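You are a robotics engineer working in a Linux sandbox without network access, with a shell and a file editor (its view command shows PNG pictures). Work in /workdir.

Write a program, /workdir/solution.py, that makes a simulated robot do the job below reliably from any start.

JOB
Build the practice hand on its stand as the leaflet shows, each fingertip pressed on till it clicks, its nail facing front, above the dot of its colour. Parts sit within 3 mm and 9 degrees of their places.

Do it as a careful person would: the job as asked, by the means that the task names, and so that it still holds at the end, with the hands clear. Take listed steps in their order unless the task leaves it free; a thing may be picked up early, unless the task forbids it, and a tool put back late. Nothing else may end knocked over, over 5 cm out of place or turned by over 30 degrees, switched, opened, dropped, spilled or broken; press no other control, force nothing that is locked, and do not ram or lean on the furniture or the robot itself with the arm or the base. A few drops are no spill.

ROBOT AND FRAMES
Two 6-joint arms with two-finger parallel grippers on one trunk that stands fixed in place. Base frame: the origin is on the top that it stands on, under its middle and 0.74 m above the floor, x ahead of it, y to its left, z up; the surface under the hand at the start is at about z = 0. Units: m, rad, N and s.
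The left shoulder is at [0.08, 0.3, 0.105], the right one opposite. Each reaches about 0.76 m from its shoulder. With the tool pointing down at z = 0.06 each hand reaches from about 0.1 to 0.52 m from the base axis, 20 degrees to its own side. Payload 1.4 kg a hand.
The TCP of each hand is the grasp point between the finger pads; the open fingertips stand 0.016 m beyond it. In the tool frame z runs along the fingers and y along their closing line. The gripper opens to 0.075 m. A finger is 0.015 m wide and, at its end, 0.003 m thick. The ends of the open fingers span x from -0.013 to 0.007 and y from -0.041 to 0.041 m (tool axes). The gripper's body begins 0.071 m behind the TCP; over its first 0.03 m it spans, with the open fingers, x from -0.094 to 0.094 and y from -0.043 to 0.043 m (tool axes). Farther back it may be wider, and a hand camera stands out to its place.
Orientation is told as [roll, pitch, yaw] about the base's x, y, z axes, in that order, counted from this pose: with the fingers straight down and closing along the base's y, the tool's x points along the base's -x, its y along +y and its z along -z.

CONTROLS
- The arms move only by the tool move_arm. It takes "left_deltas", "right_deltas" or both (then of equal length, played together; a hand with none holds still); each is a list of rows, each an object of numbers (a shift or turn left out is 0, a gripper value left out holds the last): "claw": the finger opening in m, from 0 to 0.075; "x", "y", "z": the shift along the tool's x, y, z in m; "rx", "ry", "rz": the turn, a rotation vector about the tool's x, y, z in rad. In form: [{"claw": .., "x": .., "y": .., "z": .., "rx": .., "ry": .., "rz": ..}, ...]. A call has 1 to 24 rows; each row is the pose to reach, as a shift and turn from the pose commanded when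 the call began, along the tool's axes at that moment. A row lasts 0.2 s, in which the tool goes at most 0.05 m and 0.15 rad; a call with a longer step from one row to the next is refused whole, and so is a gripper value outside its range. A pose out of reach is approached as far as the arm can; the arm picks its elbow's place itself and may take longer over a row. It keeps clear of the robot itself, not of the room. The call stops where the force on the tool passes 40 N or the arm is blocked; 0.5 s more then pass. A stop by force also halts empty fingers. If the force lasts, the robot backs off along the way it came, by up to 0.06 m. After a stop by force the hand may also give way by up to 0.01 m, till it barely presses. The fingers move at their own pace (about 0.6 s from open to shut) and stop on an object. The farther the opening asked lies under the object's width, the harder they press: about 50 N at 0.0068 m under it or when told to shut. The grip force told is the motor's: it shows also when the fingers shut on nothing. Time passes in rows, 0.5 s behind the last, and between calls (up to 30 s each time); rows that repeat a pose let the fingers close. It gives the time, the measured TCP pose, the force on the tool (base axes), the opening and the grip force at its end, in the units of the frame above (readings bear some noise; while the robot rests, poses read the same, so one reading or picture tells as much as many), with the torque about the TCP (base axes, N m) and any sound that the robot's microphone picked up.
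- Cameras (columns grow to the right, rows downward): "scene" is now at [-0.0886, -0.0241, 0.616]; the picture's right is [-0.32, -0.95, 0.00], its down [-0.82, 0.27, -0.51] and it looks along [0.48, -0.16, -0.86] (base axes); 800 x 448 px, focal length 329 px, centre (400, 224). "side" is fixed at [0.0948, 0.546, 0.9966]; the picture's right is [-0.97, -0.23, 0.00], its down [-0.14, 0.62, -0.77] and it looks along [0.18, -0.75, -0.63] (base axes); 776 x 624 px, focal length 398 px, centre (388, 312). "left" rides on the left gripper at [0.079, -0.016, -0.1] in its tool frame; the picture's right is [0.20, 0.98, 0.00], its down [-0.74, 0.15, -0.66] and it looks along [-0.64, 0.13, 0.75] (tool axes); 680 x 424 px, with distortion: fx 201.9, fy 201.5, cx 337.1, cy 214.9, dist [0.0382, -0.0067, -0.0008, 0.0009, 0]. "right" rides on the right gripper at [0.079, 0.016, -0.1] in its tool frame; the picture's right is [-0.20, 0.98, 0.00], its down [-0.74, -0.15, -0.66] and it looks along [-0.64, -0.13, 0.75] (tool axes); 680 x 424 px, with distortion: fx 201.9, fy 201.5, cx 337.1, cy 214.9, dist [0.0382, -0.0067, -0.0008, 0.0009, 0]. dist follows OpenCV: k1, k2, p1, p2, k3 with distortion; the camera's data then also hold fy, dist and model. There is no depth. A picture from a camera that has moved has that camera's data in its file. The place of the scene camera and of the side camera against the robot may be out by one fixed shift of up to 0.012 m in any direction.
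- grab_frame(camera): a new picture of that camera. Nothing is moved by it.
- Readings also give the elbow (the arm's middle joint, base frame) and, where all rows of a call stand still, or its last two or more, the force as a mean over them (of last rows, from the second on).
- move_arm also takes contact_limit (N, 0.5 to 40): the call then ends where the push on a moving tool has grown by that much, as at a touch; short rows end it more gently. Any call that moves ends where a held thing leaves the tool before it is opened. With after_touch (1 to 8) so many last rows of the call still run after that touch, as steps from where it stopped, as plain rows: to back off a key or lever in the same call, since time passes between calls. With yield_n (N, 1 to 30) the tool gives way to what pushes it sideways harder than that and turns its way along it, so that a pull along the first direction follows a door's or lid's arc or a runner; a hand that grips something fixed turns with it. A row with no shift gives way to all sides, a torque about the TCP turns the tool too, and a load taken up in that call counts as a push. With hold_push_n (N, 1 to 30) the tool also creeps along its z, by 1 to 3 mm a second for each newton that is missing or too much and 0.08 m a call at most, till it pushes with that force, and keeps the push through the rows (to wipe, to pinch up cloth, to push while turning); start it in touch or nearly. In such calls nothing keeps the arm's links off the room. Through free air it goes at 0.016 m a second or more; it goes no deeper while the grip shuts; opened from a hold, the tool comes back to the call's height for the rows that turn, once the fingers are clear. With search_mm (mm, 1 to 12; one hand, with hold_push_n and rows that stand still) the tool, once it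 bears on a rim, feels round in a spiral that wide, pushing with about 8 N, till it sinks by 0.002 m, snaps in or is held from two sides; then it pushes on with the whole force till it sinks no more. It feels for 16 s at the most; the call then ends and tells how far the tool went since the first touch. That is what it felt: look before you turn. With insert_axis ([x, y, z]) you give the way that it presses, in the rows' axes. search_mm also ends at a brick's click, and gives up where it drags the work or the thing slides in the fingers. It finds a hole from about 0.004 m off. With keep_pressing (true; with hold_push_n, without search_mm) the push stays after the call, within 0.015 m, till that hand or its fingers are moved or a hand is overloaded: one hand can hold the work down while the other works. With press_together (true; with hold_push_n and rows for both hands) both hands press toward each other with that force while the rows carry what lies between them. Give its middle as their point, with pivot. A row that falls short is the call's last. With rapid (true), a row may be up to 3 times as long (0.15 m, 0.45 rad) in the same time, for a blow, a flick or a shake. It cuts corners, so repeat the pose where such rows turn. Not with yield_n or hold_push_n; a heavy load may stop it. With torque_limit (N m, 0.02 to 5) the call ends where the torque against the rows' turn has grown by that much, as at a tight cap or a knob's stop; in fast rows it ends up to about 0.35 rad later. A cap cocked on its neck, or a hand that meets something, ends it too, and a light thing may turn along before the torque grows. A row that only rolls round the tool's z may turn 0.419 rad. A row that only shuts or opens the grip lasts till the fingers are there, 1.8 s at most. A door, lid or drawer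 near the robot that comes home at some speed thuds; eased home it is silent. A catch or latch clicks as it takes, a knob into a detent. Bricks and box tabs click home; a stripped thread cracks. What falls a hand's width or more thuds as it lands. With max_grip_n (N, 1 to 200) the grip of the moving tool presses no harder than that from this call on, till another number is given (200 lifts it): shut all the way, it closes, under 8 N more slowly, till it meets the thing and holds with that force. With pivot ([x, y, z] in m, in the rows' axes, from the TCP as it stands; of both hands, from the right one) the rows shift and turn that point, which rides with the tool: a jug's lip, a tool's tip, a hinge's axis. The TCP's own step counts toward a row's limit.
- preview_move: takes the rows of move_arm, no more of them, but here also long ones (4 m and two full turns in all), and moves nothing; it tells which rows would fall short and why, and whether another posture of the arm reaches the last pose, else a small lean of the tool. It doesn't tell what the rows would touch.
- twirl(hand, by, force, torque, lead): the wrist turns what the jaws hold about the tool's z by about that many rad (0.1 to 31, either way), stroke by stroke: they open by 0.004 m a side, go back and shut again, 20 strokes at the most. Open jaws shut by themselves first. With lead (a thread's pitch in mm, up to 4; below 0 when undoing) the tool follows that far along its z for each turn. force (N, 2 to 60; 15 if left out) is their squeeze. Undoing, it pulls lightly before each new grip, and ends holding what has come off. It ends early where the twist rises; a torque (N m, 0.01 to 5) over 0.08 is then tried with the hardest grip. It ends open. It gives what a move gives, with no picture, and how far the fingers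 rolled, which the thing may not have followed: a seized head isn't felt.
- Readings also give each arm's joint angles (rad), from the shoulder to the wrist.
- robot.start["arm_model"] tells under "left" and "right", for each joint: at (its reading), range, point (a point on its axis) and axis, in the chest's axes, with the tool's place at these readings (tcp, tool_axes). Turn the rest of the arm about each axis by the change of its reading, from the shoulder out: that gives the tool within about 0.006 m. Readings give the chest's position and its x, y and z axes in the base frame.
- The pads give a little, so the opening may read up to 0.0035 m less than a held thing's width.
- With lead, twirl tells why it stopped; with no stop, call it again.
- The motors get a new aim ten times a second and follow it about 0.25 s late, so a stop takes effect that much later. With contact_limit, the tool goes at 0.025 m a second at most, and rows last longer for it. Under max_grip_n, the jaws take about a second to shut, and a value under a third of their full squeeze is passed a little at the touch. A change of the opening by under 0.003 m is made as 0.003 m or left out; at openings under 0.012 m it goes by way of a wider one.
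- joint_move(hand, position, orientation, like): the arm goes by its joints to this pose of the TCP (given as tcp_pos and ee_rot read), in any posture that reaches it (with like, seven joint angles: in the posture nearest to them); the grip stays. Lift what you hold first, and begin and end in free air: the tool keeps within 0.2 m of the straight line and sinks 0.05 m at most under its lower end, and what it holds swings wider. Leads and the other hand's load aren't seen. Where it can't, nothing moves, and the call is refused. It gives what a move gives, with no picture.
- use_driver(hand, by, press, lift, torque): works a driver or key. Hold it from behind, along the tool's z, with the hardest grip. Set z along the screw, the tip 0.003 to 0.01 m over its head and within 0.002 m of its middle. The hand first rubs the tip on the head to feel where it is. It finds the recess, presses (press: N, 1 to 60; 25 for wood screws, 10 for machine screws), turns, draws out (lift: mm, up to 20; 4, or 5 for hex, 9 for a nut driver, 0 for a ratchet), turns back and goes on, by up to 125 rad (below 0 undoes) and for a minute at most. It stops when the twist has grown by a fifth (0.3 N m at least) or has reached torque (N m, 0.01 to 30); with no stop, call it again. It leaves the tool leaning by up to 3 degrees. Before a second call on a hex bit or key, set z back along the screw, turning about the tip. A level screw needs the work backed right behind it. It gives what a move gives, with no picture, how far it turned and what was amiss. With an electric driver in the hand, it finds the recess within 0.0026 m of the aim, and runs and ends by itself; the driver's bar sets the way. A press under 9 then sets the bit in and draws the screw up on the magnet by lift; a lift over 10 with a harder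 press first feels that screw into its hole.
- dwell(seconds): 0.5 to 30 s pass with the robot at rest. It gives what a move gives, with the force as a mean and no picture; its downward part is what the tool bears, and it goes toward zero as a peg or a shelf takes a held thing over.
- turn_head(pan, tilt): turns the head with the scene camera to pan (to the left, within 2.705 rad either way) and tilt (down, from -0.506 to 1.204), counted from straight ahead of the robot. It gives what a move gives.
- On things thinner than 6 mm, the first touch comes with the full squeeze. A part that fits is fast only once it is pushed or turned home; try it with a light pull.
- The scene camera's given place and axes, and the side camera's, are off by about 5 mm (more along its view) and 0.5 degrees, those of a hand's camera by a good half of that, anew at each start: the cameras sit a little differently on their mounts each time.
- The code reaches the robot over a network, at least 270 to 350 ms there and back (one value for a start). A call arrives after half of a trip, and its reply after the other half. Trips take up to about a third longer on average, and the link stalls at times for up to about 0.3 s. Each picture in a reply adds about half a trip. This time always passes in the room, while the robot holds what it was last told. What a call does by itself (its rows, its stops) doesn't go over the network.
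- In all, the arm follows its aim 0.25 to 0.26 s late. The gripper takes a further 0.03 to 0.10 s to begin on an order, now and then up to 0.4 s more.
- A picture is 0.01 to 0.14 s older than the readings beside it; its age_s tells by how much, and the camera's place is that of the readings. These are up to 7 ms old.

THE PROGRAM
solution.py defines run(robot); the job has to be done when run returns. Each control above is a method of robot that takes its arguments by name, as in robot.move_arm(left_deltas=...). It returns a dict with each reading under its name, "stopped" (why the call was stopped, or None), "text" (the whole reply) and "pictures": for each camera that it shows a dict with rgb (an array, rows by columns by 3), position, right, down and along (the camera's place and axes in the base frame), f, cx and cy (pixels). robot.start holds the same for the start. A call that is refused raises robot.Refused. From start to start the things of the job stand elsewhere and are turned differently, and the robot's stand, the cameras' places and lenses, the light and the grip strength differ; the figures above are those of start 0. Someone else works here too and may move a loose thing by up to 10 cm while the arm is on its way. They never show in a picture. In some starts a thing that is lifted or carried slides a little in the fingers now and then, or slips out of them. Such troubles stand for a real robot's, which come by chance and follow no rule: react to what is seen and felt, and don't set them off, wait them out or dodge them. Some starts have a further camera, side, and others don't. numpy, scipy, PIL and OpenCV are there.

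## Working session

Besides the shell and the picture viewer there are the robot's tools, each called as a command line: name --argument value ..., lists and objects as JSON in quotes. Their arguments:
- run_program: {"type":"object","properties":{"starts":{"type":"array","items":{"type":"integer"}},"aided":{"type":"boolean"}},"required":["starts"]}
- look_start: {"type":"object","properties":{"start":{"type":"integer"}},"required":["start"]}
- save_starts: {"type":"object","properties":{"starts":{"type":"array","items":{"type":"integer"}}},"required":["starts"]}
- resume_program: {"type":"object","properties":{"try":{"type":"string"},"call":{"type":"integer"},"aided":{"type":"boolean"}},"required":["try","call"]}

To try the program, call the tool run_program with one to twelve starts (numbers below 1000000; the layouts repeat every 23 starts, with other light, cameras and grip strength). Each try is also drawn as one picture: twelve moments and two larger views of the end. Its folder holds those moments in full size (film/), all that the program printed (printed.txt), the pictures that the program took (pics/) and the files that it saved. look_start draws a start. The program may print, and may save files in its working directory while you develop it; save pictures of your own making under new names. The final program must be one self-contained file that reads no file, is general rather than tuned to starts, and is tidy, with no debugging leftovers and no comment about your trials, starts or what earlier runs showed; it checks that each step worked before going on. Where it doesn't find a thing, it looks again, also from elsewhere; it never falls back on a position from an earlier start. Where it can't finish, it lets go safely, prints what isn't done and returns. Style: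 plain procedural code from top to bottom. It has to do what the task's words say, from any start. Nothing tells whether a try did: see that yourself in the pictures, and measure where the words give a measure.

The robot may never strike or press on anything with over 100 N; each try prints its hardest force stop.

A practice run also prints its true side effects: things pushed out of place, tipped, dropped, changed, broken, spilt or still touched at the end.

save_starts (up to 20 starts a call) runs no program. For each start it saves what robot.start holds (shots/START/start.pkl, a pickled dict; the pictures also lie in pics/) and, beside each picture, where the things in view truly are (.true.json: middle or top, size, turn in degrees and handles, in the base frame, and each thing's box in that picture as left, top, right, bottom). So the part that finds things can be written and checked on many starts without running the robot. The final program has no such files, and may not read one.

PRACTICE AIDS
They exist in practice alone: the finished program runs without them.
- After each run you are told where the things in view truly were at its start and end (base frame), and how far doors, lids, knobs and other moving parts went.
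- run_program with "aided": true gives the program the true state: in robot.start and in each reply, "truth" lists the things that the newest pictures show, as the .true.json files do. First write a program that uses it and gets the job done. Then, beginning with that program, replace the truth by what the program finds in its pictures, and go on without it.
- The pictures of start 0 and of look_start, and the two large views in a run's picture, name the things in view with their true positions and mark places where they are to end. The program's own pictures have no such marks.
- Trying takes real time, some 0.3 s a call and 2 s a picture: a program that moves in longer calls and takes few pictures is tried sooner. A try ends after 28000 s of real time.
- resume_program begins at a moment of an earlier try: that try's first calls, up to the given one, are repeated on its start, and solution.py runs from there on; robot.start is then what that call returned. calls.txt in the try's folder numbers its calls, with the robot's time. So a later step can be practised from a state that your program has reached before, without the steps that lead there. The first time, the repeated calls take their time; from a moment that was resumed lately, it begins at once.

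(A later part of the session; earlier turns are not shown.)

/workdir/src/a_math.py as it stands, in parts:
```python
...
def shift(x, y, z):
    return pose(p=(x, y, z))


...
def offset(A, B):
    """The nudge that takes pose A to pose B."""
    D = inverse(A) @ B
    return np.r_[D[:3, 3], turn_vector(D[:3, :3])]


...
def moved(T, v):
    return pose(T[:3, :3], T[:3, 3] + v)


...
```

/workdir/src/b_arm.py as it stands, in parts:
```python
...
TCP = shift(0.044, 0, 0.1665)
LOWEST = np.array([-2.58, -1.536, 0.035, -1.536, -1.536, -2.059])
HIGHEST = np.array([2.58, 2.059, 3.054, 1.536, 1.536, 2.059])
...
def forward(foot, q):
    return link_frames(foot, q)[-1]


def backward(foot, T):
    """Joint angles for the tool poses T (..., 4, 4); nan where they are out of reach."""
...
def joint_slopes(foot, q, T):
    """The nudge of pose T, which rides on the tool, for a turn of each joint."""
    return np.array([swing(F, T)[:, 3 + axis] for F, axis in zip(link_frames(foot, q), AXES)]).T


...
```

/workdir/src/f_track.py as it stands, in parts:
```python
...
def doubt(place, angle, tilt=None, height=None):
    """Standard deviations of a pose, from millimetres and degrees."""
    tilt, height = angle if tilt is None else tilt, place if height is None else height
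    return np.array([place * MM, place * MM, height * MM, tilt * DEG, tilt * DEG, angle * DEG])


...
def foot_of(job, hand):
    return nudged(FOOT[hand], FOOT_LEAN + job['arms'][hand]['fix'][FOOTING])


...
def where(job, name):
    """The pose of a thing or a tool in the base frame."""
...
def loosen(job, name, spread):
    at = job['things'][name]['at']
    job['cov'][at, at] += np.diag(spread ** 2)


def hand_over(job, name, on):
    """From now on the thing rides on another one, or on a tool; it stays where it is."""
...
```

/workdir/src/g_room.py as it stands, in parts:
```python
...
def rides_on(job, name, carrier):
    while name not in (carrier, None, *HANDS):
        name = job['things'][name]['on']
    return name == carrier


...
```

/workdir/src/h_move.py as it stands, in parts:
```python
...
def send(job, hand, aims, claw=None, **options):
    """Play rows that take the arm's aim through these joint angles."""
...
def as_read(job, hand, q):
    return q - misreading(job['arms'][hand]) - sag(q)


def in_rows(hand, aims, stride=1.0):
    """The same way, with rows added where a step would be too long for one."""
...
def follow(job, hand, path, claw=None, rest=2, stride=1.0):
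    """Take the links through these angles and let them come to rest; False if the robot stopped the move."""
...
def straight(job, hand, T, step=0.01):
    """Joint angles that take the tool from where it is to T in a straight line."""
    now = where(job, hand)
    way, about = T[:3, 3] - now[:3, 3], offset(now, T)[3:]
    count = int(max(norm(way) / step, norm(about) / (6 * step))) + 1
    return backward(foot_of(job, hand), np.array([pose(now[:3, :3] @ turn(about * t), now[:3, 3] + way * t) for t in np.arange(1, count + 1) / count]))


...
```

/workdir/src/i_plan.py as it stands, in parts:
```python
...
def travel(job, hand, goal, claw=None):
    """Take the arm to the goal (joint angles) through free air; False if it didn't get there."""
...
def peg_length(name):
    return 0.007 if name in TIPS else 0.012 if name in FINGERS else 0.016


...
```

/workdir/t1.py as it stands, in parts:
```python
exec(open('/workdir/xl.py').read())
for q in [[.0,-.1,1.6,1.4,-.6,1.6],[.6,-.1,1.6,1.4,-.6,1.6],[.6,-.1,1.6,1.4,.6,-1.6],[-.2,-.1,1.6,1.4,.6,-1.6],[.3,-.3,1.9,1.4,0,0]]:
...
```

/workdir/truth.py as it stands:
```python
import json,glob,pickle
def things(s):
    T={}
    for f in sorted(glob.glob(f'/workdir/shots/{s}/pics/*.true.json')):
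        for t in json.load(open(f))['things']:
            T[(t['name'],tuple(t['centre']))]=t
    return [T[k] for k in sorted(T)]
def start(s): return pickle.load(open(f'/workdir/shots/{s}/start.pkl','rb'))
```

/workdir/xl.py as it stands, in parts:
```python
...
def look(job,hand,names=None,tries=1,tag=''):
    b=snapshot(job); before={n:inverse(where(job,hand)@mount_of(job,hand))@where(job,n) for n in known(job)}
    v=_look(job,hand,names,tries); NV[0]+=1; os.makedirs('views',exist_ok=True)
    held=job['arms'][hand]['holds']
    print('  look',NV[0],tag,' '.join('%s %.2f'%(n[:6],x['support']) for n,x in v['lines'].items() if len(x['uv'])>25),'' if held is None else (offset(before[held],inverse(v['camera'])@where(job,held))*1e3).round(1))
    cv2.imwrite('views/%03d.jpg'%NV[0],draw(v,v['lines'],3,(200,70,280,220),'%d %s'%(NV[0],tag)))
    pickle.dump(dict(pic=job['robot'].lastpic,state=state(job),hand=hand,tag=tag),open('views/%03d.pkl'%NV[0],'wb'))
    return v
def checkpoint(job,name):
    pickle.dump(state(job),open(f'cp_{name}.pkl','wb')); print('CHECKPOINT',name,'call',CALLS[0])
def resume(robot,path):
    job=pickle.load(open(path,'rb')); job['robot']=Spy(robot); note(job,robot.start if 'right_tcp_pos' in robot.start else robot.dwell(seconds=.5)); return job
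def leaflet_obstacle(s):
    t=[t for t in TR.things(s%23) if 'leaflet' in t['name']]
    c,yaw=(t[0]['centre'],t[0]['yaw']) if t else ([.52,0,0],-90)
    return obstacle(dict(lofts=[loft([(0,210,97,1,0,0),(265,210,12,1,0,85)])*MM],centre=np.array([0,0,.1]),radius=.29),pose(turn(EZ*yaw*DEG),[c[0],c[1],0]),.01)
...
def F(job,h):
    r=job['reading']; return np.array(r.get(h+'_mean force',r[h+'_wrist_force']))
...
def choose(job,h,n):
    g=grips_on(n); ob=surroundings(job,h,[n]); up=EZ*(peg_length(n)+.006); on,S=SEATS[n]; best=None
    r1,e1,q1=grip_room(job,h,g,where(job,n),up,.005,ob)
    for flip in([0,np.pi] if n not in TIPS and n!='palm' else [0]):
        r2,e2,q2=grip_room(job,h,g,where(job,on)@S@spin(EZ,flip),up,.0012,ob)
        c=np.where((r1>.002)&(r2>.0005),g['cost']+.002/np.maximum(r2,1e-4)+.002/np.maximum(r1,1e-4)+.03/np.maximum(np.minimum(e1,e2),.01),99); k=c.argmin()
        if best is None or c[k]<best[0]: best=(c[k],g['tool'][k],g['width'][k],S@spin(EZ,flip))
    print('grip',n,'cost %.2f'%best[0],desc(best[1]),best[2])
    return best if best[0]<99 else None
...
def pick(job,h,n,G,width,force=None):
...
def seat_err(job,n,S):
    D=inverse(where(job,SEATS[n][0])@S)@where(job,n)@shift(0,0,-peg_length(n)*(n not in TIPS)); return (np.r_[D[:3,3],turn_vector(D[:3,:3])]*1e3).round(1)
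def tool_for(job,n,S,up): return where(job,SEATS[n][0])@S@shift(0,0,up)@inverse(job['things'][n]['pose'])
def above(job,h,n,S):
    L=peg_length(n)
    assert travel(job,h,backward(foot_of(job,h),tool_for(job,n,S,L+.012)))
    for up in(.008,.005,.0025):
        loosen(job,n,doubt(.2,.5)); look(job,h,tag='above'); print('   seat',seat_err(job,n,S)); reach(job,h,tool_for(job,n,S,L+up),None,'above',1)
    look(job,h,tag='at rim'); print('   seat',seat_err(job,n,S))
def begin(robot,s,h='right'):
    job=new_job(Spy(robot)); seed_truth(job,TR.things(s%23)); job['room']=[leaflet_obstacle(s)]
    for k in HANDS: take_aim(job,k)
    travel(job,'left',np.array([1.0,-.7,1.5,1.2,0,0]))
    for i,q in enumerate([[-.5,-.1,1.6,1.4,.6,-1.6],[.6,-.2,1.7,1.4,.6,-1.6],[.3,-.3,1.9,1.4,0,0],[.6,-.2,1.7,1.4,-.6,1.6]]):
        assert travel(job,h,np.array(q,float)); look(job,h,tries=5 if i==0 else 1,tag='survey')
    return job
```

View /workdir/v/t.jpg

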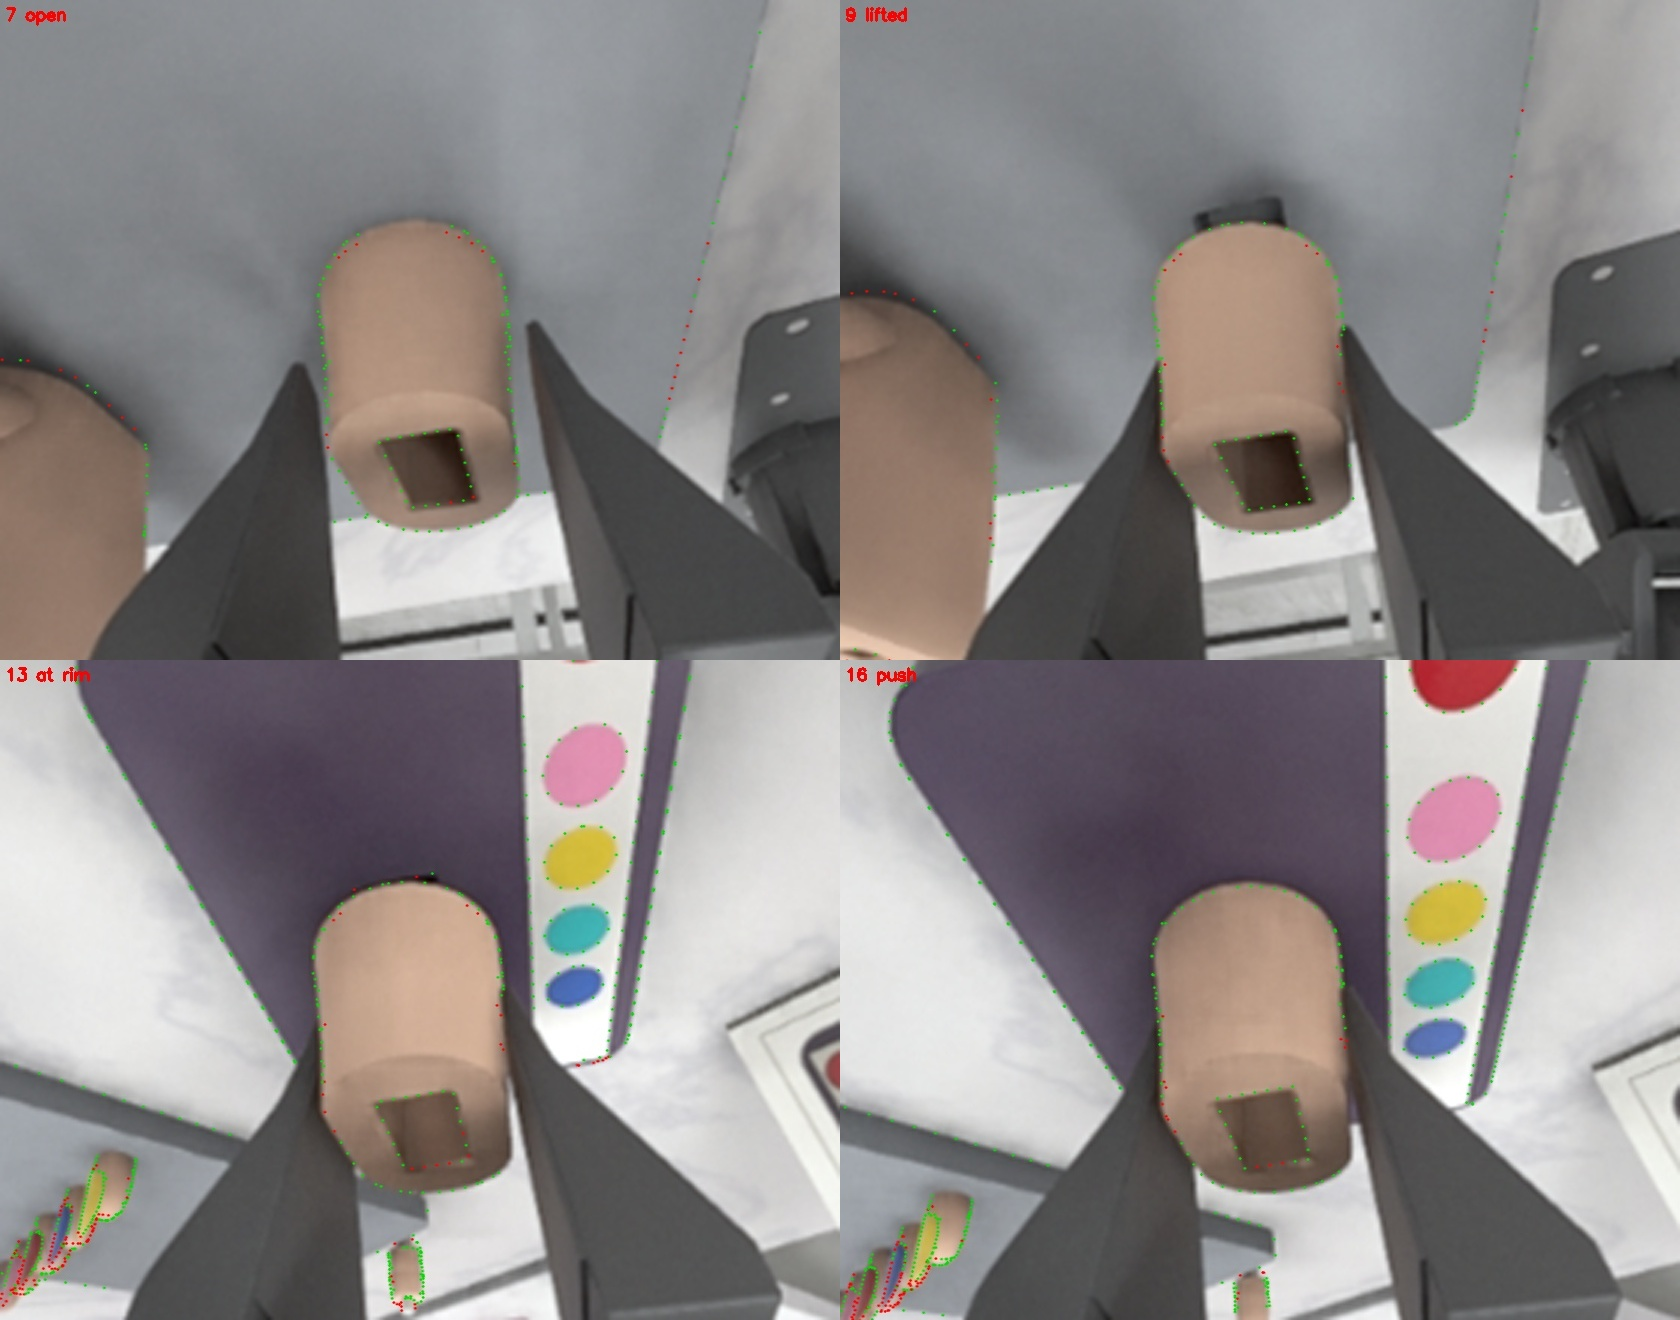

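```bash
cd /workdir; head -50 runs/008_start19/calls.txt | cut -c1-150 | tail -22; cat > solution.py <<'E'
exec(open('/workdir/xl.py').read())
def run(robot):
    h='right'; job=resume(robot,'/workdir/runs/008_start19/cp_wrist.pkl'); arm=job['arms'][h]; n='wrist'; S=job['S']
    T=tool_for(job,n,S,0); LOG=[]
    def log():
        r=job['reading']; LOG.append((arm['aim'],arm['read'],F(job,h),r[h+'_torque']))
    for up in(12,6,0,-4,-8):
        q=backward(foot_of(job,h),moved(T,up*MM*EZ)); read=as_read(job,h,q)
        way=np.sign(q-backward(foot_of(job,h),moved(T,(up+4)*MM*EZ)))
        ok=send(job,h,[read+arm['lag'][(way>0).astype(int),range(6)]]*3); print('push',up,seat_err(job,n,S),F(job,h),job['reading'][h+'_torque'],arm['gap']); log()
    base=arm['aim'].copy()
    for j,d in enumerate([.015,.015,.02,.05,.06,.1]):
        for s in(1,-1):
            a=base.copy(); a[j]+=s*d; send(job,h,in_rows(h,[arm['aim'],a])+[a]*3); log(); print(j,s,seat_err(job,n,S),F(job,h),job['reading'][h+'_torque'])
    pickle.dump(LOG,open('log.pkl','wb'))
    send(job,h,[arm['read']]*4); print('unload',seat_err(job,n,S),F(job,h),job['reading'][h+'_torque'])
    send(job,h,[arm['aim']]*2,.046); print('open',seat_err(job,n,S),F(job,h),job['reading'][h+'_torque'],arm['gap'])
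    put(job,n,'stand',S,doubt(1,2)); arm['holds']=None; look(job,h); print(offset(S,job['things'][n]['pose'])*1e3)
    follow(job,h,straight(job,h,where(job,h)@shift(0,0,-.04))); look(job,h); print(offset(S,job['things'][n]['pose'])*1e3)
    checkpoint(job,'wristdone')
E
```

```text
27 58.7 s grab_frame
28 60.4 s move_arm
29 60.8 s grab_frame
30 62.5 s move_arm
31 62.9 s grab_frame
32 64.6 s move_arm
33 64.9 s grab_frame
34 66.6 s move_arm
35 68.1 s move_arm
36 69.6 s move_arm
37 69.9 s grab_frame
38 71.7 s move_arm
39 73.2 s move_arm
40 74.6 s move_arm
41 76.1 s move_arm
42 76.4 s grab_frame
43 78.2 s move_arm
44 79.6 s move_arm
45 81.1 s move_arm
46 82.6 s move_arm
47 84.0 s move_arm
48 84.4 s grab_frame
```

resume_program --try "008_start19" --call 33

```text
start 19: the program ran to its end; ended at 100 s after 22 calls; force stops 0; side effects: none; picture: runs/009_start19/film.png
truly, at the start (base frame, m): hand stand middle [0.269, -0.214, 0.012], turned 143.0 degrees; practice little finger middle [0.355, -0.475, 0.033], turned -90.0 degrees; wrist piece middle [0.178, 0.144, 0.033], turned -98.0 degrees; palm piece middle [0.282, 0.128, 0.055], turned -98.0 degrees; practice finger middle [0.355, -0.397, 0.041], turned -90.0 degrees; practice long finger middle [0.355, -0.514, 0.047], turned -90.0 degrees; practice finger middle [0.355, -0.553, 0.041], turned -90.0 degrees; practice thumb middle [0.441, -0.42, 0.027], turned 160.0 degrees; blue fingertip middle [0.255, -0.436, 0.034], turned -90.0 degrees; yellow fingertip middle [0.255, -0.397, 0.034], turned -90.0 degrees; pink fingertip middle [0.255, -0.514, 0.034], turned -90.0 degrees; red fingertip middle [0.255, -0.475, 0.034], turned -90.0 degrees; finger holder middle [0.305, -0.475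, 0.012], turned -90.0 degrees; palm holder middle [0.233, 0.136, 0.01], turned -98.0 degrees; practice hand leaflet middle [0.513, 0.013, 0.133], turned -93.0 degrees; purple t-shirt middle [0.449, -0.806, 0.046], its own corners (two of the hem, then the upper outer ends) [[0.547, -0.849, 0.002], [0.515, -0.83, 0.002], [0.545, -0.767, 0.031], [0.544, -0.78, 0.004]], the middle of its top edge [0.39, -0.785, 0.079], 12% lying open
truly, at the end (base frame, m): hand stand middle [0.269, -0.214, 0.012], turned 143.0 degrees; practice little finger middle [0.355, -0.475, 0.033], turned -90.0 degrees; wrist piece middle [0.264, -0.22, 0.037], turned 145.0 degrees; palm piece middle [0.282, 0.128, 0.055], turned -98.0 degrees; practice finger middle [0.355, -0.397, 0.041], turned -90.0 degrees; practice long finger middle [0.355, -0.514, 0.047], turned -90.0 degrees; practice finger middle [0.355, -0.553, 0.041], turned -90.0 degrees; practice thumb middle [0.441, -0.42, 0.027], turned 160.0 degrees; blue fingertip middle [0.255, -0.436, 0.034], turned -90.0 degrees; teal fingertip middle [0.255, -0.553, 0.034], turned -90.0 degrees; yellow fingertip middle [0.255, -0.397, 0.034], turned -90.0 degrees; pink fingertip middle [0.255, -0.514, 0.034], turned -90.0 degrees; red fingertip middle [0.255, -0.475, 0.034], turned -90.0 degrees; finger holder middle [0.305, -0.475, 0.012], turned -90.0 degrees; practice hand leaflet middle [0.513, 0.013, 0.133], turned -93.0 degrees; palm holder middle [0.233, 0.136, 0.01], turned -98.0 degrees
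push 12 [-0.1  0.5 -3.1  7.6 -2.  -0.3] [-0.52 -1.66  3.97] [0.09, 0.09, 0.08] 0.0378
push 6 [-0.   0.6 -3.4  7.5 -2.  -2.3] [ 1.21 -0.75 11.02] [-0.02, 0.15, 0.02] 0.0378
push 0 [-0.1  0.5 -3.9  4.   2.3 -1.4] [ 0.87 -0.43 16.74] [-0.02, 0.12, 0.01] 0.0378
push -4 [ -0.4   1.3 -17.1  10.4  -0.1  -4.9] [ 0.63 -0.57  6.84] [-0.12, 0.08, 0.04] 0.0378
push -8 [ -0.4   1.3 -17.4  10.4  -0.1  -4.9] [ 0.17 -0.01 10.81] [-0.24, 0.1, 0.03] 0.0378
0 1 [  0.1   1.  -17.4  12.8   4.9   1.7] [ 3.25 -1.22 12.22] [-0.08, 0.46, 0.07]
0 -1 [ -1.8   1.7 -17.4  12.9   6.7  -5.3] [ 1.15  3.13 12.88] [-0.29, 0.37, 0.03]
1 1 [ -1.3   1.5 -17.6  12.8   4.7  -3.3] [-1.75  0.15 13.65] [-0.28, 0.34, 0.0]
1 -1 [ -1.4   1.1 -17.3  10.1   6.9  -2.7] [ 2.24  0.99 10.84] [-0.19, 0.35, 0.02]
2 1 [ -1.1   1.2 -17.5   8.3   9.   -1.2] [ 2.37  0.74 15.05] [-0.26, 0.42, 0.11]
2 -1 [ -1.2   0.5 -17.3   6.4   9.2  -1.8] [-2.83 -1.5   7.25] [-0.07, 0.23, 0.06]
3 1 [ -1.2   1.5 -17.4   9.3   8.9  -0.5] [0.82 0.45 9.66] [-0.15, 0.17, 0.09]
3 -1 [ -0.7   0.4 -17.5   6.2   8.3  -2.8] [-2.46 -0.96 11.1 ] [-0.19, 0.42, 0.02]
4 1 [ -1.9   1.2 -17.2   7.7  14.   -2. ] [ 0.52  1.2  11.43] [-0.12, 0.39, 0.02]
4 -1 [  0.3   0.4 -17.3   4.1   4.4  -0.3] [-0.04 -0.98 10.32] [-0.36, 0.25, 0.04]
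5 1 [ -0.9   0.5 -17.3   2.8   9.3 -38. ] [ 0.91 -2.08 12.42] [-0.13, 0.34, 0.5]
5 -1 [ -1.    1.2 -17.3   9.    9.6  14.6] [-0.22  3.04 10.01] [-0.48, 0.33, -0.73]
unload [ -1.1   1.2 -16.8   8.9   8.7  11.7] [1.21 1.03 1.97] [-0.04, 0.07, -0.05]
open [ -1.1   1.2 -16.8   8.8   8.7   9.7] [1.42 0.7  0.1 ] [-0.03, -0.01, -0.01] 0.046
  look 1  stand 0.94 finger 0.88 wrist 0.64 thumb 0.82 red ti 0.28 pink t 0.33 yellow 0.74 blue t 0.29 
[ 0.255  0.256 -0.523 12.345  8.059 -0.197]
  look 2  stand 0.97 finger 0.94 wrist 0.81 thumb 0.62 red ti 0.47 pink t 0.35 yellow 0.72 blue t 0.34 
[ 0.519  0.237 -0.388 12.309  9.336  0.405]
CHECKPOINT wristdone call 22
```

```bash
cd /workdir; cat > t4.py <<'E'
exec(open('/workdir/dv.py').read())
L=pickle.load(open('runs/009_start19/log.pkl','rb'))
X=[];Y=[]
for aim,read,f,t in L:
    T=forward(FOOT['right'],read); J=joint_slopes(FOOT['right'],read,T)
    tau=-J.T@np.r_[T[:3,:3].T@f,T[:3,:3].T@np.array(t)]
    X.append(aim-read);Y.append(tau); print((aim-read)*1e3,tau)
X=np.array(X);Y=np.array(Y)
for j in range(6):
    c=np.polyfit(X[:,j],Y[:,j],1); print(j,c,np.std(Y[:,j]-np.polyval(c,X[:,j])))
print(read)
E
python3 t4.py
```

```text
[  4.068   7.328  17.975 -27.244  15.178  17.243] [ 0.21   0.693  0.666 -0.261 -0.066  0.133]
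[  4.519  13.007  36.928 -52.114  14.959  15.692] [ 0.234  2.073  2.979  0.212 -0.04   0.007]
[  3.216  24.327  50.75  -71.945  13.209  15.479] [ 0.151  3.227  4.454  0.285  0.076 -0.02 ]
[  4.614  10.068  24.184 -38.404  11.494  13.589] [ 0.128  1.259  1.759  0.067 -0.139  0.058]
[  4.748  14.528  36.114 -54.76   11.511  13.726] [-0.014  1.973  2.641 -0.001 -0.088  0.061]
[ 11.443  15.167  35.406 -54.252   5.989  12.731] [ 0.453  2.101  3.486  0.339 -0.185  0.061]
[-11.318  14.448  35.966 -53.075   4.27   13.22 ] [-0.566  2.224  3.529  0.251  0.406 -0.032]
[  3.056  28.458  35.873 -52.731   6.212  14.353] [-0.178  2.206  2.587 -0.63   0.111  0.114]
[  2.197   1.225  34.825 -50.952   5.788  14.201] [-0.031  1.89   3.154  0.354  0.068 -0.022]
[  0.452  20.015  51.013 -48.302   4.895  14.018] [-0.059  2.634  4.168  0.34   0.029  0.083]
[  0.072  19.79   11.875 -47.4     5.657  12.94 ] [ 0.003  1.032  0.646 -0.911  0.022  0.215]
[ 1.248 20.144 31.381  0.625  4.671 15.668] [-0.112  1.752  2.565  0.152  0.04   0.079]
[ -1.47   19.695  31.551 -97.908   6.164  10.256] [-0.036  1.604  1.585 -0.944  0.072  0.184]
[ -0.348  22.581  30.266 -47.106  60.736  13.022] [-0.219  1.911  2.832 -0.012  0.281  0.011]
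[ -0.748  21.909  30.512 -48.784 -48.976  12.768] [ 0.153  1.665  2.187 -0.302 -0.292  0.147]
[ -0.001  21.333  31.256 -53.502   2.15   75.863] [-0.003  2.11   2.887 -0.147 -0.205  0.565]
[ -0.306  21.678  30.466 -46.275   6.251 -70.543] [ 0.099  1.552  2.372 -0.122  0.148 -0.695]
0 [40.452 -0.048] 0.12114584492672442
1 [33.097  1.301] 0.5264530378624679
2 [101.177  -0.694] 0.3929264404900769
3 [6.323 0.236] 0.386378360363438
4 [ 4.691 -0.022] 0.14345042010915052
5 [ 8.6   -0.053] 0.0749959991469956
[ 0.356 -0.229  2.303  0.919  0.173  1.052]
```

```bash
cd /workdir; cat >> t4.py <<'E'
from scipy.optimize import least_squares
def Jb(read):
    T=forward(FOOT['right'],read); J=joint_slopes(FOOT['right'],read,T); R=T[:3,:3]
    return np.vstack([R@J[:3],R@J[3:]])
def pred(p,aim,read):
    J=Jb(read); tau=p[:6]*(aim-read)+p[8:14]
    return -np.linalg.solve(J@J.T+np.diag([p[6]**2]*3+[p[7]**2]*3),J@tau)
def res(p): return np.concatenate([(pred(p,a,r)-np.r_[f,t])/np.r_[[.3]*3,[.02]*3] for a,r,f,t in L])
s=least_squares(res,np.r_[80,80,80,10,10,10,.02,.3,np.zeros(6)]); print(s.x,np.std(s.fun.reshape(-1,6),0))
E
python3 t4.py | tail -2
```

```text
[ 0.356 -0.229  2.303  0.919  0.173  1.052]
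[ 71.209  35.957 112.126  13.499  13.82   46.382  -0.001   2.127  -0.332  -0.169   0.112  -0.585  -0.407  -0.612] [3.224 1.857 3.408 6.028 6.724 2.159]
```

```bash
cd /workdir; cat >> t4.py <<'E'
print('---')
for a,r,f,t in L:
    J=Jb(r); tau=np.array([80,80,80,10,10,10])*(a-r); W=-np.linalg.solve(J.T,tau); print(W.round(2),f,t)
print(Jb(r))
E
python3 t4.py | sed -n '/---/,$p'; grep -n "joint angles" -r start0/*.txt 2>/dev/null | head -3; ls start0
```

```text
---
[ 2.34 -1.33  6.56  0.12  0.88  0.14] [-0.52 -1.66  3.97] [0.09, 0.09, 0.08]
[ 4.63 -0.18 13.18 -0.31  1.74  0.07] [ 1.21 -0.75 11.02] [-0.02, 0.15, 0.02]
[ 3.83  0.24 18.59 -0.53  1.82  0.02] [ 0.87 -0.43 16.74] [-0.02, 0.12, 0.01]
[ 2.89 -0.98  8.88 -0.04  1.13  0.07] [ 0.63 -0.57  6.84] [-0.12, 0.08, 0.04]
[ 4.11 -0.34 13.1  -0.3   1.63  0.04] [ 0.17 -0.01 10.81] [-0.24, 0.1, 0.03]
[ 4.6  -2.7  12.95  0.07  1.66  0.02] [ 3.25 -1.22 12.22] [-0.08, 0.46, 0.07]
[ 2.03  5.35 12.98 -1.32  1.24 -0.  ] [ 1.15  3.13 12.88] [-0.29, 0.37, 0.03]
[-0.36 -1.58 14.2  -0.02  0.52  0.04] [-1.75  0.15 13.65] [-0.28, 0.34, 0.0]
[ 7.55  2.2  11.41 -0.84  2.45  0.02] [ 2.24  0.99 10.84] [-0.19, 0.35, 0.02]
[ 5.29  1.99 17.21 -0.83  1.95  0.01] [ 2.37  0.74 15.05] [-0.26, 0.42, 0.11]
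[-3.65 -1.86  6.94  0.2  -0.37  0.06] [-2.83 -1.5   7.25] [-0.07, 0.23, 0.06]
[ 1.49 -0.6   9.96 -0.03  0.44  0.15] [0.82 0.45 9.66] [-0.15, 0.17, 0.09]
[ 0.02  1.04 14.28 -0.66  1.12 -0.09] [-2.46 -0.96 11.1 ] [-0.19, 0.42, 0.02]
[-0.24 -0.54 11.98  0.34  0.71  0.12] [ 0.52  1.2  11.43] [-0.12, 0.39, 0.02]
[-0.3   0.41 12.06 -0.87  0.35 -0.05] [-0.04 -0.98 10.32] [-0.36, 0.25, 0.04]
[ 1.24 -2.76 12.41  0.04  0.84  0.66] [ 0.91 -2.08 12.42] [-0.13, 0.34, 0.5]
[-1.39  3.59 11.92 -0.77  0.38 -0.82] [-0.22  3.04 10.01] [-0.48, 0.33, -0.73]
[[-0.085 -0.05  -0.291 -0.23   0.061  0.028]
 [ 0.201 -0.019 -0.108 -0.085 -0.159  0.034]
 [ 0.    -0.198 -0.258 -0.015 -0.009  0.002]
 [-0.    -0.349 -0.349 -0.349 -0.927  0.196]
 [-0.     0.937  0.937  0.937 -0.345 -0.111]
 [ 1.    -0.    -0.    -0.    -0.148 -0.974]]
pics
```

```bash
cd /workdir; cat t3.py; export OMP_NUM_THREADS=1 OPENBLAS_NUM_THREADS=1; python3 - <<'E'
import truth as TR
for s in range(23):
    T=TR.things(s); o=[]
    for t in T:
        n=t['name']
        if n in('hand stand','finger holder','palm holder','practice hand leaflet'): o.append('%s(%.2f,%.2f,%d)'%({'hand stand':'S','finger holder':'FH','palm holder':'PH','practice hand leaflet':'L'}[n],t['centre'][0],t['centre'][1],t['yaw']))
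    print(s,' '.join(o))
E
```

```text
from dv import *
import truth as TR
class Fake: pass
def desc(G): return 'z%.0f t%.0f p%.0f'%((G@shift(0,0,.007))[2,3]*1e3,np.degrees(np.arctan2(-G[2,0],-G[2,2])),np.degrees(np.arctan2(-G[0,1],G[1,1])))
GR={n:grips_on(n) for n in SEATS}
if __name__=='__main__':
  for s in map(int,sys.argv[1:]):
    R=Fake(); R.start=TR.start(s); job=new_job(R); seed_truth(job,TR.things(s)); print('== start',s)
    job['arms']['left']['read']=np.array([1.2,-.6,1.5,1.,0,0])
    for n in ['wrist','palm','thumb','little finger','ring finger','index finger','long finger','red tip','blue tip','teal tip','pink tip','yellow tip']:
        t=time.time(); on,S=SEATS[n]
        if job['things'][n]['pose'] is None: put(job,n,*STORES[n],doubt(1,1))
        g=GR[n]; h='right'; ob=surroundings(job,h,[n]); up=EZ*(peg_length(n)+.006)
        r1,e1,q1=grip_room(job,h,g,where(job,n),up,.005,ob)
        o=[]
        for flip in([0,np.pi] if n not in TIPS and n!='palm' else [0]):
            r2,e2,q2=grip_room(job,h,g,where(job,on)@S@spin(EZ,flip),up,.0012,ob)
            ok=(r1>.002)&(r2>.0005); c=np.where(ok if ok.any() else r2>.0005,g['cost']+.002/np.maximum(r2,1e-4),99); k=c.argmin()
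            o.append('%4d/%4d/%3d c%.2f %s room %.1f %.1f'%((r1>.002).sum(),(r2>.0005).sum(),ok.sum(),c[k],desc(g['tool'][k]),max(r1[k]*1e3,-9),max(r2[k]*1e3,-9)))
        print('%-14s'%n,' | '.join(o))
        put(job,n,on,S,doubt(1,1))
0 FH(0.32,-0.50,-100) S(0.21,-0.19,91) PH(0.33,0.11,-84)
1 FH(0.27,-0.22,-87) S(0.14,0.06,4) PH(0.28,0.29,-96) L(0.53,0.14,-90)
2 FH(0.16,-0.09,135) S(0.40,-0.28,116) PH(0.65,-0.47,138) L(0.28,-0.59,143)
3 FH(0.32,-0.50,-86) S(0.27,-0.21,57) PH(0.33,0.11,-98)
4 FH(0.30,-0.47,-90) S(0.28,-0.23,-18) PH(0.33,0.14,-83)
5 FH(0.30,-0.47,-90) S(0.22,-0.20,109) PH(0.24,0.12,-103)
6 FH(0.30,-0.47,-90) S(0.25,-0.21,75) PH(0.26,0.10,-93)
7 FH(0.14,-0.08,135) S(0.40,-0.27,-27) PH(0.58,-0.45,141) L(0.27,-0.55,144)
8 FH(0.16,-0.09,135) S(0.32,-0.21,123) PH(0.61,-0.42,152) L(0.30,-0.55,141)
9 FH(0.16,-0.09,135) S(0.41,-0.21,112) PH(0.62,-0.44,151) L(0.32,-0.56,141)
10 FH(0.30,-0.38,-90) S(0.21,-0.19,11) PH(0.29,0.20,-89)
11 FH(0.26,-0.23,-90) S(0.21,0.06,32) PH(0.27,0.30,-81) L(0.53,0.14,-90)
12 FH(0.16,-0.09,135) S(0.41,-0.25,24) PH(0.60,-0.46,165) L(0.30,-0.57,138)
13 FH(0.32,-0.47,-85) S(0.25,-0.19,2) PH(0.29,0.13,-88)
14 FH(0.15,-0.09,137) S(0.34,-0.22,-107) PH(0.59,-0.51,125) L(0.28,-0.59,133)
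15 FH(0.16,-0.09,135) S(0.35,-0.25,-31) PH(0.55,-0.47,146) L(0.26,-0.56,135)
16 FH(0.15,-0.09,137) S(0.43,-0.24,-159) PH(0.51,-0.45,137) L(0.26,-0.54,136)
17 FH(0.16,-0.09,135) S(0.40,-0.25,156) PH(0.57,-0.48,139) L(0.27,-0.58,141)
18 FH(0.16,-0.09,135) S(0.43,-0.22,3) PH(0.60,-0.45,125) L(0.32,-0.52,135)
19 FH(0.30,-0.47,-90) S(0.27,-0.21,143) PH(0.23,0.14,-98) L(0.51,0.01,-93)
20 S(0.40,-0.26,108) PH(0.57,-0.47,139) L(0.24,-0.55,141)
21 FH(0.16,-0.09,135) S(0.35,-0.17,-119) PH(0.58,-0.49,159)
22 FH(0.15,-0.08,135) S(0.36,-0.26,-155) PH(0.53,-0.46,122) L(0.24,-0.56,139)
```

```bash
cd /workdir; cat >> xl.py <<'E'
def line(job,h,n,S):
    r=job['reading']; return '%s F%s T%s gap %.1f'%(seat_err(job,n,S),F(job,h).round(1),r[h+'_torque'],job['arms'][h]['gap']*1e3)
def press(job,h,n,S,side=(0,0)):
    arm=job['arms'][h]; L=peg_length(n); T=tool_for(job,n,S,0)@np.eye(4); T=moved(T,np.r_[side,0]*MM); base=0 if n in TIPS else -L*1e3
    q=backward(foot_of(job,h),moved(T,L*EZ)); way=np.sign(q-backward(foot_of(job,h),moved(T,(L+.004)*EZ)))
    lag=arm['lag'][(way>0).astype(int),range(6)]
    for up in np.arange(L*1e3-2,-40,-4):
        a=as_read(job,h,backward(foot_of(job,h),moved(T,up*MM*EZ)))+lag
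        if np.isnan(a).any(): print('   out of reach'); break
        ok=send(job,h,[a]*3); print('   push %.0f'%up,line(job,h,n,S))
        z=seat_err(job,n,S)[2]-base
        if not ok or F(job,h)[2]>30 or (z<1.5 and F(job,h)[2]>(22 if n in TIPS else 10)): break
    arm['way']=way
    loosen(job,n,doubt(.7,2)); look(job,h,tag='pressed'); print('   seat',line(job,h,n,S))
def release(job,h,n,S,width):
    arm=job['arms'][h]
    send(job,h,in_rows(h,[arm['aim'],arm['read']])+[arm['read']]*2); print('   unload',line(job,h,n,S))
    send(job,h,[arm['aim']]*2,arm['gap']+.0045); print('   open',line(job,h,n,S))
    hand_over(job,n,SEATS[n][0]); arm['holds']=None; loosen(job,n,doubt(.5,1.5))
    follow(job,h,straight(job,h,where(job,h)@shift(0,0,-BACK_OFF),.005)); print('   back',F(job,h)); look(job,h,tag='left '+n); print('   RESULT',n,(offset(S,job['things'][n]['pose'])*1e3).round(1))
ORDER=['wrist','palm','thumb','little finger','ring finger','index finger','long finger','red tip','blue tip','teal tip','pink tip','yellow tip']
def start_of(robot):
    p=robot.start['right_tcp_pos']
    return int(os.getcwd().split('start')[-1])
E
cat > solution.py <<'E'
exec(open('/workdir/xl.py').read())
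def run(robot):
    s=start_of(robot); h='right'; job=begin(robot,s); arm=job['arms'][h]
    for n in ORDER:
        if job['things'][n]['pose'] is None or not rides_on(job,SEATS[n][0],'stand'): print('skip',n); continue
        r=choose(job,h,n)
        if r is None: continue
        c,G,w,S=r; pick(job,h,n,G,w); above(job,h,n,S); job['S']=S; job['w']=w; checkpoint(job,n.split()[0]+'_above')
        press(job,h,n,S); release(job,h,n,S,w); checkpoint(job,n.split()[0])
    print('end')
E
export OMP_NUM_THREADS=1 OPENBLAS_NUM_THREADS=1; python3 t3.py 21 12 15 2| cut -c1-130
```

```text
== start 21
wrist            30/ 131/ 30 c0.23 z26 t25 p180 room 12.0 12.0 |   30/ 131/  0 c0.17 z26 t10 p-0 room -9.0 12.0
palm             44/  91/ 44 c0.34 z67 t35 p180 room 12.0 12.0
thumb             0/ 198/  0 c0.47 z19 t30 p180 room -9.0 7.6 |    0/ 198/  0 c0.47 z19 t30 p-0 room -9.0 7.6
little finger   267/ 367/  5 c0.52 z25 t-20 p-90 room 2.7 12.0 |  267/ 367/ 84 c0.27 z18 t15 p-0 room 4.2 7.8
ring finger     208/ 217/  1 c1.52 z41 t-20 p-90 room 6.0 1.7 |  208/ 217/ 65 c0.36 z39 t20 p-0 room 7.5 8.5
index finger    539/ 332/ 19 c0.19 z27 t20 p180 room 12.0 12.0 |  539/ 332/ 81 c0.19 z27 t20 p-0 room 12.0 12.0
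long finger     565/ 100/  0 c0.46 z51 t25 p180 room -9.0 6.7 |  565/ 100/ 70 c0.46 z51 t25 p-0 room 12.0 6.7
red tip         173/ 190/  5 c0.67 z16 t20 p180 room 5.8 4.5
blue tip        197/  70/  5 c0.63 z16 t25 p180 room 5.4 5.4
teal tip        147/  71/  0 c0.68 z15 t30 p180 room -9.0 5.4
pink tip        201/ 145/  0 c0.68 z15 t30 p180 room -9.0 5.4
yellow tip      184/  64/  3 c0.71 z15 t30 p180 room 5.1 5.1
== start 12
wrist            26/ 185/  0 c0.17 z26 t10 p-0 room -9.0 12.0 |   26/ 185/ 26 c0.28 z26 t30 p180 room 12.0 12.0
palm             40/  88/  0 c0.17 z66 t10 p-0 room -9.0 12.0
thumb           244/  71/ 10 c0.62 z15 t15 p15 room 2.5 5.5 |  244/  71/ 27 c0.33 z20 t15 p180 room 5.6 8.9
little finger   267/ 385/ 88 c0.25 z18 t10 p-0 room 3.7 8.0 |  267/ 385/ 10 c0.25 z18 t10 p180 room 8.0 8.0
ring finger     208/ 169/ 50 c0.26 z27 t20 p-0 room 5.4 8.6 |  208/ 169/  0 c0.22 z27 t15 p180 room -9.0 9.3
index finger    560/ 226/ 65 c0.19 z27 t20 p-0 room 12.0 12.0 |  560/ 226/ 48 c0.19 z27 t20 p180 room 12.0 12.0
long finger     568/  95/ 65 c0.45 z51 t20 p-0 room 12.0 6.3 |  568/  95/  0 c0.45 z51 t20 p180 room -9.0 6.3
red tip         175/  23/  4 c0.75 z16 t20 p-0 room 5.8 3.8
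blue tip        206/ 166/ 27 c0.59 z16 t20 p-0 room 5.8 5.4
teal tip        147/  80/ 18 c0.61 z16 t25 p-0 room 5.4 5.8
pink tip        201/  52/ 23 c0.61 z16 t25 p-0 room 5.4 5.8
yellow tip      242/  45/  7 c0.61 z16 t25 p-0 room 5.4 5.8
== start 15
wrist            10/ 150/  0 c0.17 z26 t10 p-0 room -9.0 12.0 |   10/ 150/ 10 c1.34 z32 t35 p-90 room 12.0 12.0
palm             58/ 105/  0 c0.17 z66 t10 p-0 room -9.0 12.0
thumb           466/ 105/ 61 c0.31 z20 t10 p-0 room 6.0 9.4 |  466/ 105/  1 c3.82 z29 t-10 p90 room 2.4 0.6
little finger   267/ 369/ 56 c0.27 z18 t15 p-0 room 4.2 7.8 |  267/ 369/ 39 c0.27 z24 t15 p-90 room 3.8 12.0
ring finger     208/ 185/ 31 c0.26 z27 t20 p-0 room 5.4 8.6 |  208/ 185/ 21 c1.40 z39 t20 p-90 room 8.2 1.6
index finger    518/ 255/ 28 c0.17 z27 t15 p-0 room 12.0 12.0 |  518/ 255/ 71 c0.17 z27 t15 p180 room 12.0 12.0
long finger     566/  97/ 57 c0.46 z51 t25 p-0 room 12.0 6.7 |  566/  97/ 17 c1.59 z60 t30 p-90 room 12.0 1.7
red tip         173/  66/  6 c0.56 z16 t15 p-0 room 6.3 5.7
blue tip        200/ 145/  3 c0.87 z16 t20 p15 room 5.8 5.1
teal tip        147/  88/ 12 c0.68 z15 t30 p-0 room 5.1 5.4
pink tip        201/  67/ 16 c0.68 z15 t30 p-0 room 5.1 5.4
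yellow tip      203/  63/  0 c0.88 z16 t25 p15 room -9.0 5.4
== start 2
wrist            10/ 175/ 10 c0.61 z28 t50 p180 room 12.0 12.0 |   10/ 175/  0 c0.17 z26 t10 p-0 room -9.0 12.0
palm             33/ 149/ 32 c0.42 z71 t40 p180 room 12.0 12.0
thumb           224/ 147/  9 c1.31 z15 t15 p-30 room 3.3 2.3 |  224/ 147/  4 c4.04 z28 t20 p90 room 7.5 0.5
little finger   267/ 363/ 32 c0.27 z24 t15 p-90 room 3.8 12.0 |  267/ 363/ 36 c0.33 z18 t25 p-0 room 7.6 7.6
ring finger     208/ 175/ 23 c1.00 z48 t20 p-90 room 10.6 3.0 |  208/ 175/ 12 c0.81 z39 t25 p15 room 9.0 5.1
index finger    554/ 333/ 66 c0.48 z27 t25 p-165 room 6.7 12.0 |  554/ 333/  3 c1.15 z41 t-30 p-60 room 11.7 11.5
long finger     568/  47/ 14 c1.49 z60 t20 p-90 room 12.0 1.7 |  568/  47/ 17 c0.98 z51 t30 p15 room 12.0 3.9
red tip         175/ 134/ 14 c1.02 z15 t30 p-165 room 5.1 4.4
blue tip        206/  74/ 22 c1.34 z15 t30 p-165 room 5.1 2.6
teal tip        147/  60/ 10 c1.47 z16 t25 p-90 room 5.4 1.7
pink tip        201/ 100/ 12 c1.47 z16 t25 p-90 room 5.4 1.7
yellow tip      231/  42/ 16 c1.06 z16 t25 p-90 room 5.4 2.5
```

run_program --starts '[2,21]'

```text
start 2: the program crashed; ended at 47 s after 22 calls; force stops 0; side effects: ph wrist is still touched; picture: runs/010_start2/film.png
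truly, at the start (base frame, m): hand stand middle [0.395, -0.277, 0.012], turned 116.0 degrees; practice little finger middle [0.12, -0.127, 0.033], turned 135.0 degrees; wrist piece middle [0.685, -0.43, 0.033], turned 138.0 degrees; palm piece middle [0.614, -0.507, 0.055], turned 138.0 degrees; practice finger middle [0.175, -0.182, 0.041], turned 135.0 degrees; practice long finger middle [0.093, -0.1, 0.047], turned 135.0 degrees; practice finger middle [0.065, -0.072, 0.041], turned 135.0 degrees; practice thumb middle [0.018, -0.141, 0.027], turned 97.0 degrees; blue fingertip middle [0.219, -0.084, 0.034], turned 135.0 degrees; teal fingertip middle [0.136, -0.001, 0.034], turned 135.0 degrees; yellow fingertip middle [0.246, -0.111, 0.034], turned 135.0 degrees; pink fingertip middle [0.164, -0.029, 0.034], turned 135.0 degrees; red fingertip middle [0.191, -0.056, 0.034], turned 135.0 degrees; practice hand leaflet middle [0.283, -0.591, 0.133], turned 143.0 degrees; palm holder middle [0.648, -0.47, 0.01], turned 138.0 degrees; finger holder middle [0.156, -0.092, 0.012], turned 135.0 degrees
truly, at the end (base frame, m): hand stand middle [0.395, -0.277, 0.012], turned 116.0 degrees; practice little finger middle [0.12, -0.127, 0.033], turned 135.0 degrees; wrist piece middle [0.685, -0.429, 0.033], turned 138.0 degrees; palm piece middle [0.614, -0.507, 0.055], turned 138.0 degrees; practice finger middle [0.175, -0.182, 0.041], turned 135.0 degrees; practice long finger middle [0.093, -0.1, 0.047], turned 135.0 degrees; practice finger middle [0.065, -0.072, 0.041], turned 135.0 degrees; practice thumb middle [0.018, -0.141, 0.027], turned 97.0 degrees; blue fingertip middle [0.219, -0.084, 0.034], turned 135.0 degrees; teal fingertip middle [0.136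, -0.001, 0.034], turned 135.0 degrees; yellow fingertip middle [0.246, -0.111, 0.034], turned 135.0 degrees; pink fingertip middle [0.164, -0.029, 0.034], turned 135.0 degrees; red fingertip middle [0.191, -0.056, 0.034], turned 135.0 degrees; palm holder middle [0.648, -0.47, 0.01], turned 138.0 degrees; practice hand leaflet middle [0.283, -0.591, 0.133], turned 143.0 degrees
 teal t 0.52 blue t 0.61 
grip wrist cost 0.81 z21 t45 p180 0.038
  look 5 before wrist palm h 0.93 wrist 0.55 palm 0.73 
   reach pre [-0.4 -0.7  5.3 -0.6 -7.8  1.4] F [-14.82   0.52  -1.72]
  look 6 near palm h 0.98 wrist 0.65 palm 0.72 
   reach grip [  3.8   2.3   1.1  -1.4 -15.1   5.6] F [-15.13   1.83  -1.74]
   reach grip [  3.1  -0.4   2.3  -2.1 -10.5  -1.3] F [-2.43  0.71  0.94]
  look 7 open palm h 0.97 wrist 0.62 palm 0.73 
   shut 0.0376 0.038 58.2 [ 1.9 -1.   2.3  0.3 -6.7  2.7] [-6.59  1.19  0.75]
  look 8 shut palm h 0.97 wrist 0.74 palm 0.69 [ -1.3   0.1   0.    5.7   8.9 -22. ]
   lift 0.004 [ 0.  -0.  -3.9 -1.2 -0.3 -0.7] [-1.47  0.72  1.1 ] 0.0376
  r = _umath_linalg.det(a, signature=signature)
Traceback (most recent call last):
  File "solution.py", line 8, in run
    c,G,w,S=r; pick(job,h,n,G,w); above(job,h,n,S); job['S']=S; job['w']=w; checkpoint(job,n.split()[0]+'_above')
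               ~~~~^^^^^^^^^^^^^
  File "<string>", line 63, in pick
  File "/workdir/src/h_move.py", line 51, in follow
    rows = in_rows(hand, aims, stride)
  File "/workdir/src/h_move.py", line 33, in in_rows
    step = offset(forward(FOOT[hand], a), forward(FOOT[hand], b))
  File "/workdir/src/a_math.py", line 55, in offset
    return np.r_[D[:3, 3], turn_vector(D[:3, :3])]
                           ~~~~~~~~~~~^^^^^^^^^^^
  File "/workdir/src/a_math.py", line 20, in turn_vector
    return Rotation.from_matrix(R).as_rotvec()
           ~~~~~~~~~~~~~~~~~~~~^^^
  File "scipy/spatial/transform/_rotation.pyx", line 1159, in scipy.spatial.transform._rotation.Rotation.from_matrix
numpy.linalg.LinAlgError: SVD did not converge

start 21: the program crashed; ended at 12 s after 5 calls; force stops 0; side effects: none; picture: runs/010_start21/film.png
truly, at the start (base frame, m): hand stand middle [0.353, -0.172, 0.012], turned -119.0 degrees; practice little finger middle [0.12, -0.127, 0.033], turned 135.0 degrees; wrist piece middle [0.6, -0.439, 0.033], turned 159.0 degrees; palm piece middle [0.561, -0.537, 0.055], turned 159.0 degrees; practice finger middle [0.175, -0.182, 0.041], turned 135.0 degrees; practice long finger middle [0.093, -0.1, 0.047], turned 135.0 degrees; practice finger middle [0.065, -0.072, 0.041], turned 135.0 degrees; practice thumb middle [0.133, -0.257, 0.027], turned 119.0 degrees; blue fingertip middle [0.219, -0.084, 0.034], turned 135.0 degrees; teal fingertip middle [0.136, -0.001, 0.034], turned 135.0 degrees; yellow fingertip middle [0.246, -0.111, 0.034], turned 135.0 degrees; pink fingertip middle [0.164, -0.029, 0.034], turned 135.0 degrees; red fingertip middle [0.191, -0.056, 0.034], turned 135.0 degrees; palm holder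 middle [0.58, -0.491, 0.01], turned 159.0 degrees; wax warmer middle [0.521, -0.203, -0.156], turned 135.0 degrees; finger holder middle [0.156, -0.092, 0.012], turned 135.0 degrees
truly, at the end (base frame, m): hand stand middle [0.353, -0.172, 0.012], turned -119.0 degrees; practice little finger middle [0.12, -0.127, 0.033], turned 135.0 degrees; wrist piece middle [0.6, -0.439, 0.033], turned 159.0 degrees; palm piece middle [0.561, -0.537, 0.055], turned 159.0 degrees; practice finger middle [0.175, -0.182, 0.041], turned 135.0 degrees; practice long finger middle [0.093, -0.1, 0.047], turned 135.0 degrees; practice finger middle [0.065, -0.072, 0.041], turned 135.0 degrees; practice thumb middle [0.133, -0.257, 0.027], turned 119.0 degrees; blue fingertip middle [0.219, -0.084, 0.034], turned 135.0 degrees; teal fingertip middle [0.136, -0.001, 0.034], turned 135.0 degrees; yellow fingertip middle [0.246, -0.111, 0.034], turned 135.0 degrees; pink fingertip middle [0.164, -0.029, 0.034], turned 135.0 degrees; red fingertip middle [0.191, -0.056, 0.034], turned 135.0 degrees; practice hand leaflet middle [0.302, -0.629, 0.133], turned 133.0 degrees; palm holder middle [0.58, -0.491, 0.01], turned 159.0 degrees
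  look 1 survey thumb 0.60 little 0.72 
Traceback (most recent call last):
  File "solution.py", line 3, in run
    s=start_of(robot); h='right'; job=begin(robot,s); arm=job['arms'][h]
                                      ~~~~~^^^^^^^^^
  File "<string>", line 79, in begin
AssertionError
```

```bash
cd /workdir; sed -i 's/LOWEST = np.array(\[-2.58, -1.536, 0.035,/LOWEST = np.array([-2.58, -1.536, 0.5,/' src/b_arm.py; python3 - <<'E'
s=open('/workdir/xl.py').read()
s=s.replace("assert travel(job,h,np.array(q,float)); look(job,h,tries=5 if i==0 else 1,tag='survey')","travel(job,h,np.array(q,float)); look(job,h,tries=5 if i==0 else 1,tag='survey')")
s=s.replace("""    c,yaw=(t[0]['centre'],t[0]['yaw']) if t else ([.52,0,0],-90)""","""    c,yaw=(t[0]['centre'],t[0]['yaw']) if t else ([.302,-.629,0],133) if s%23==21 else ([.52,0,0],-90)""")
s=s.replace("up=EZ*(peg_length(n)+.006); on,S","up=EZ*(peg_length(n)+.013); on,S")
open('/workdir/xl.py','w').write(s)
E
```

```text
(no output)
```

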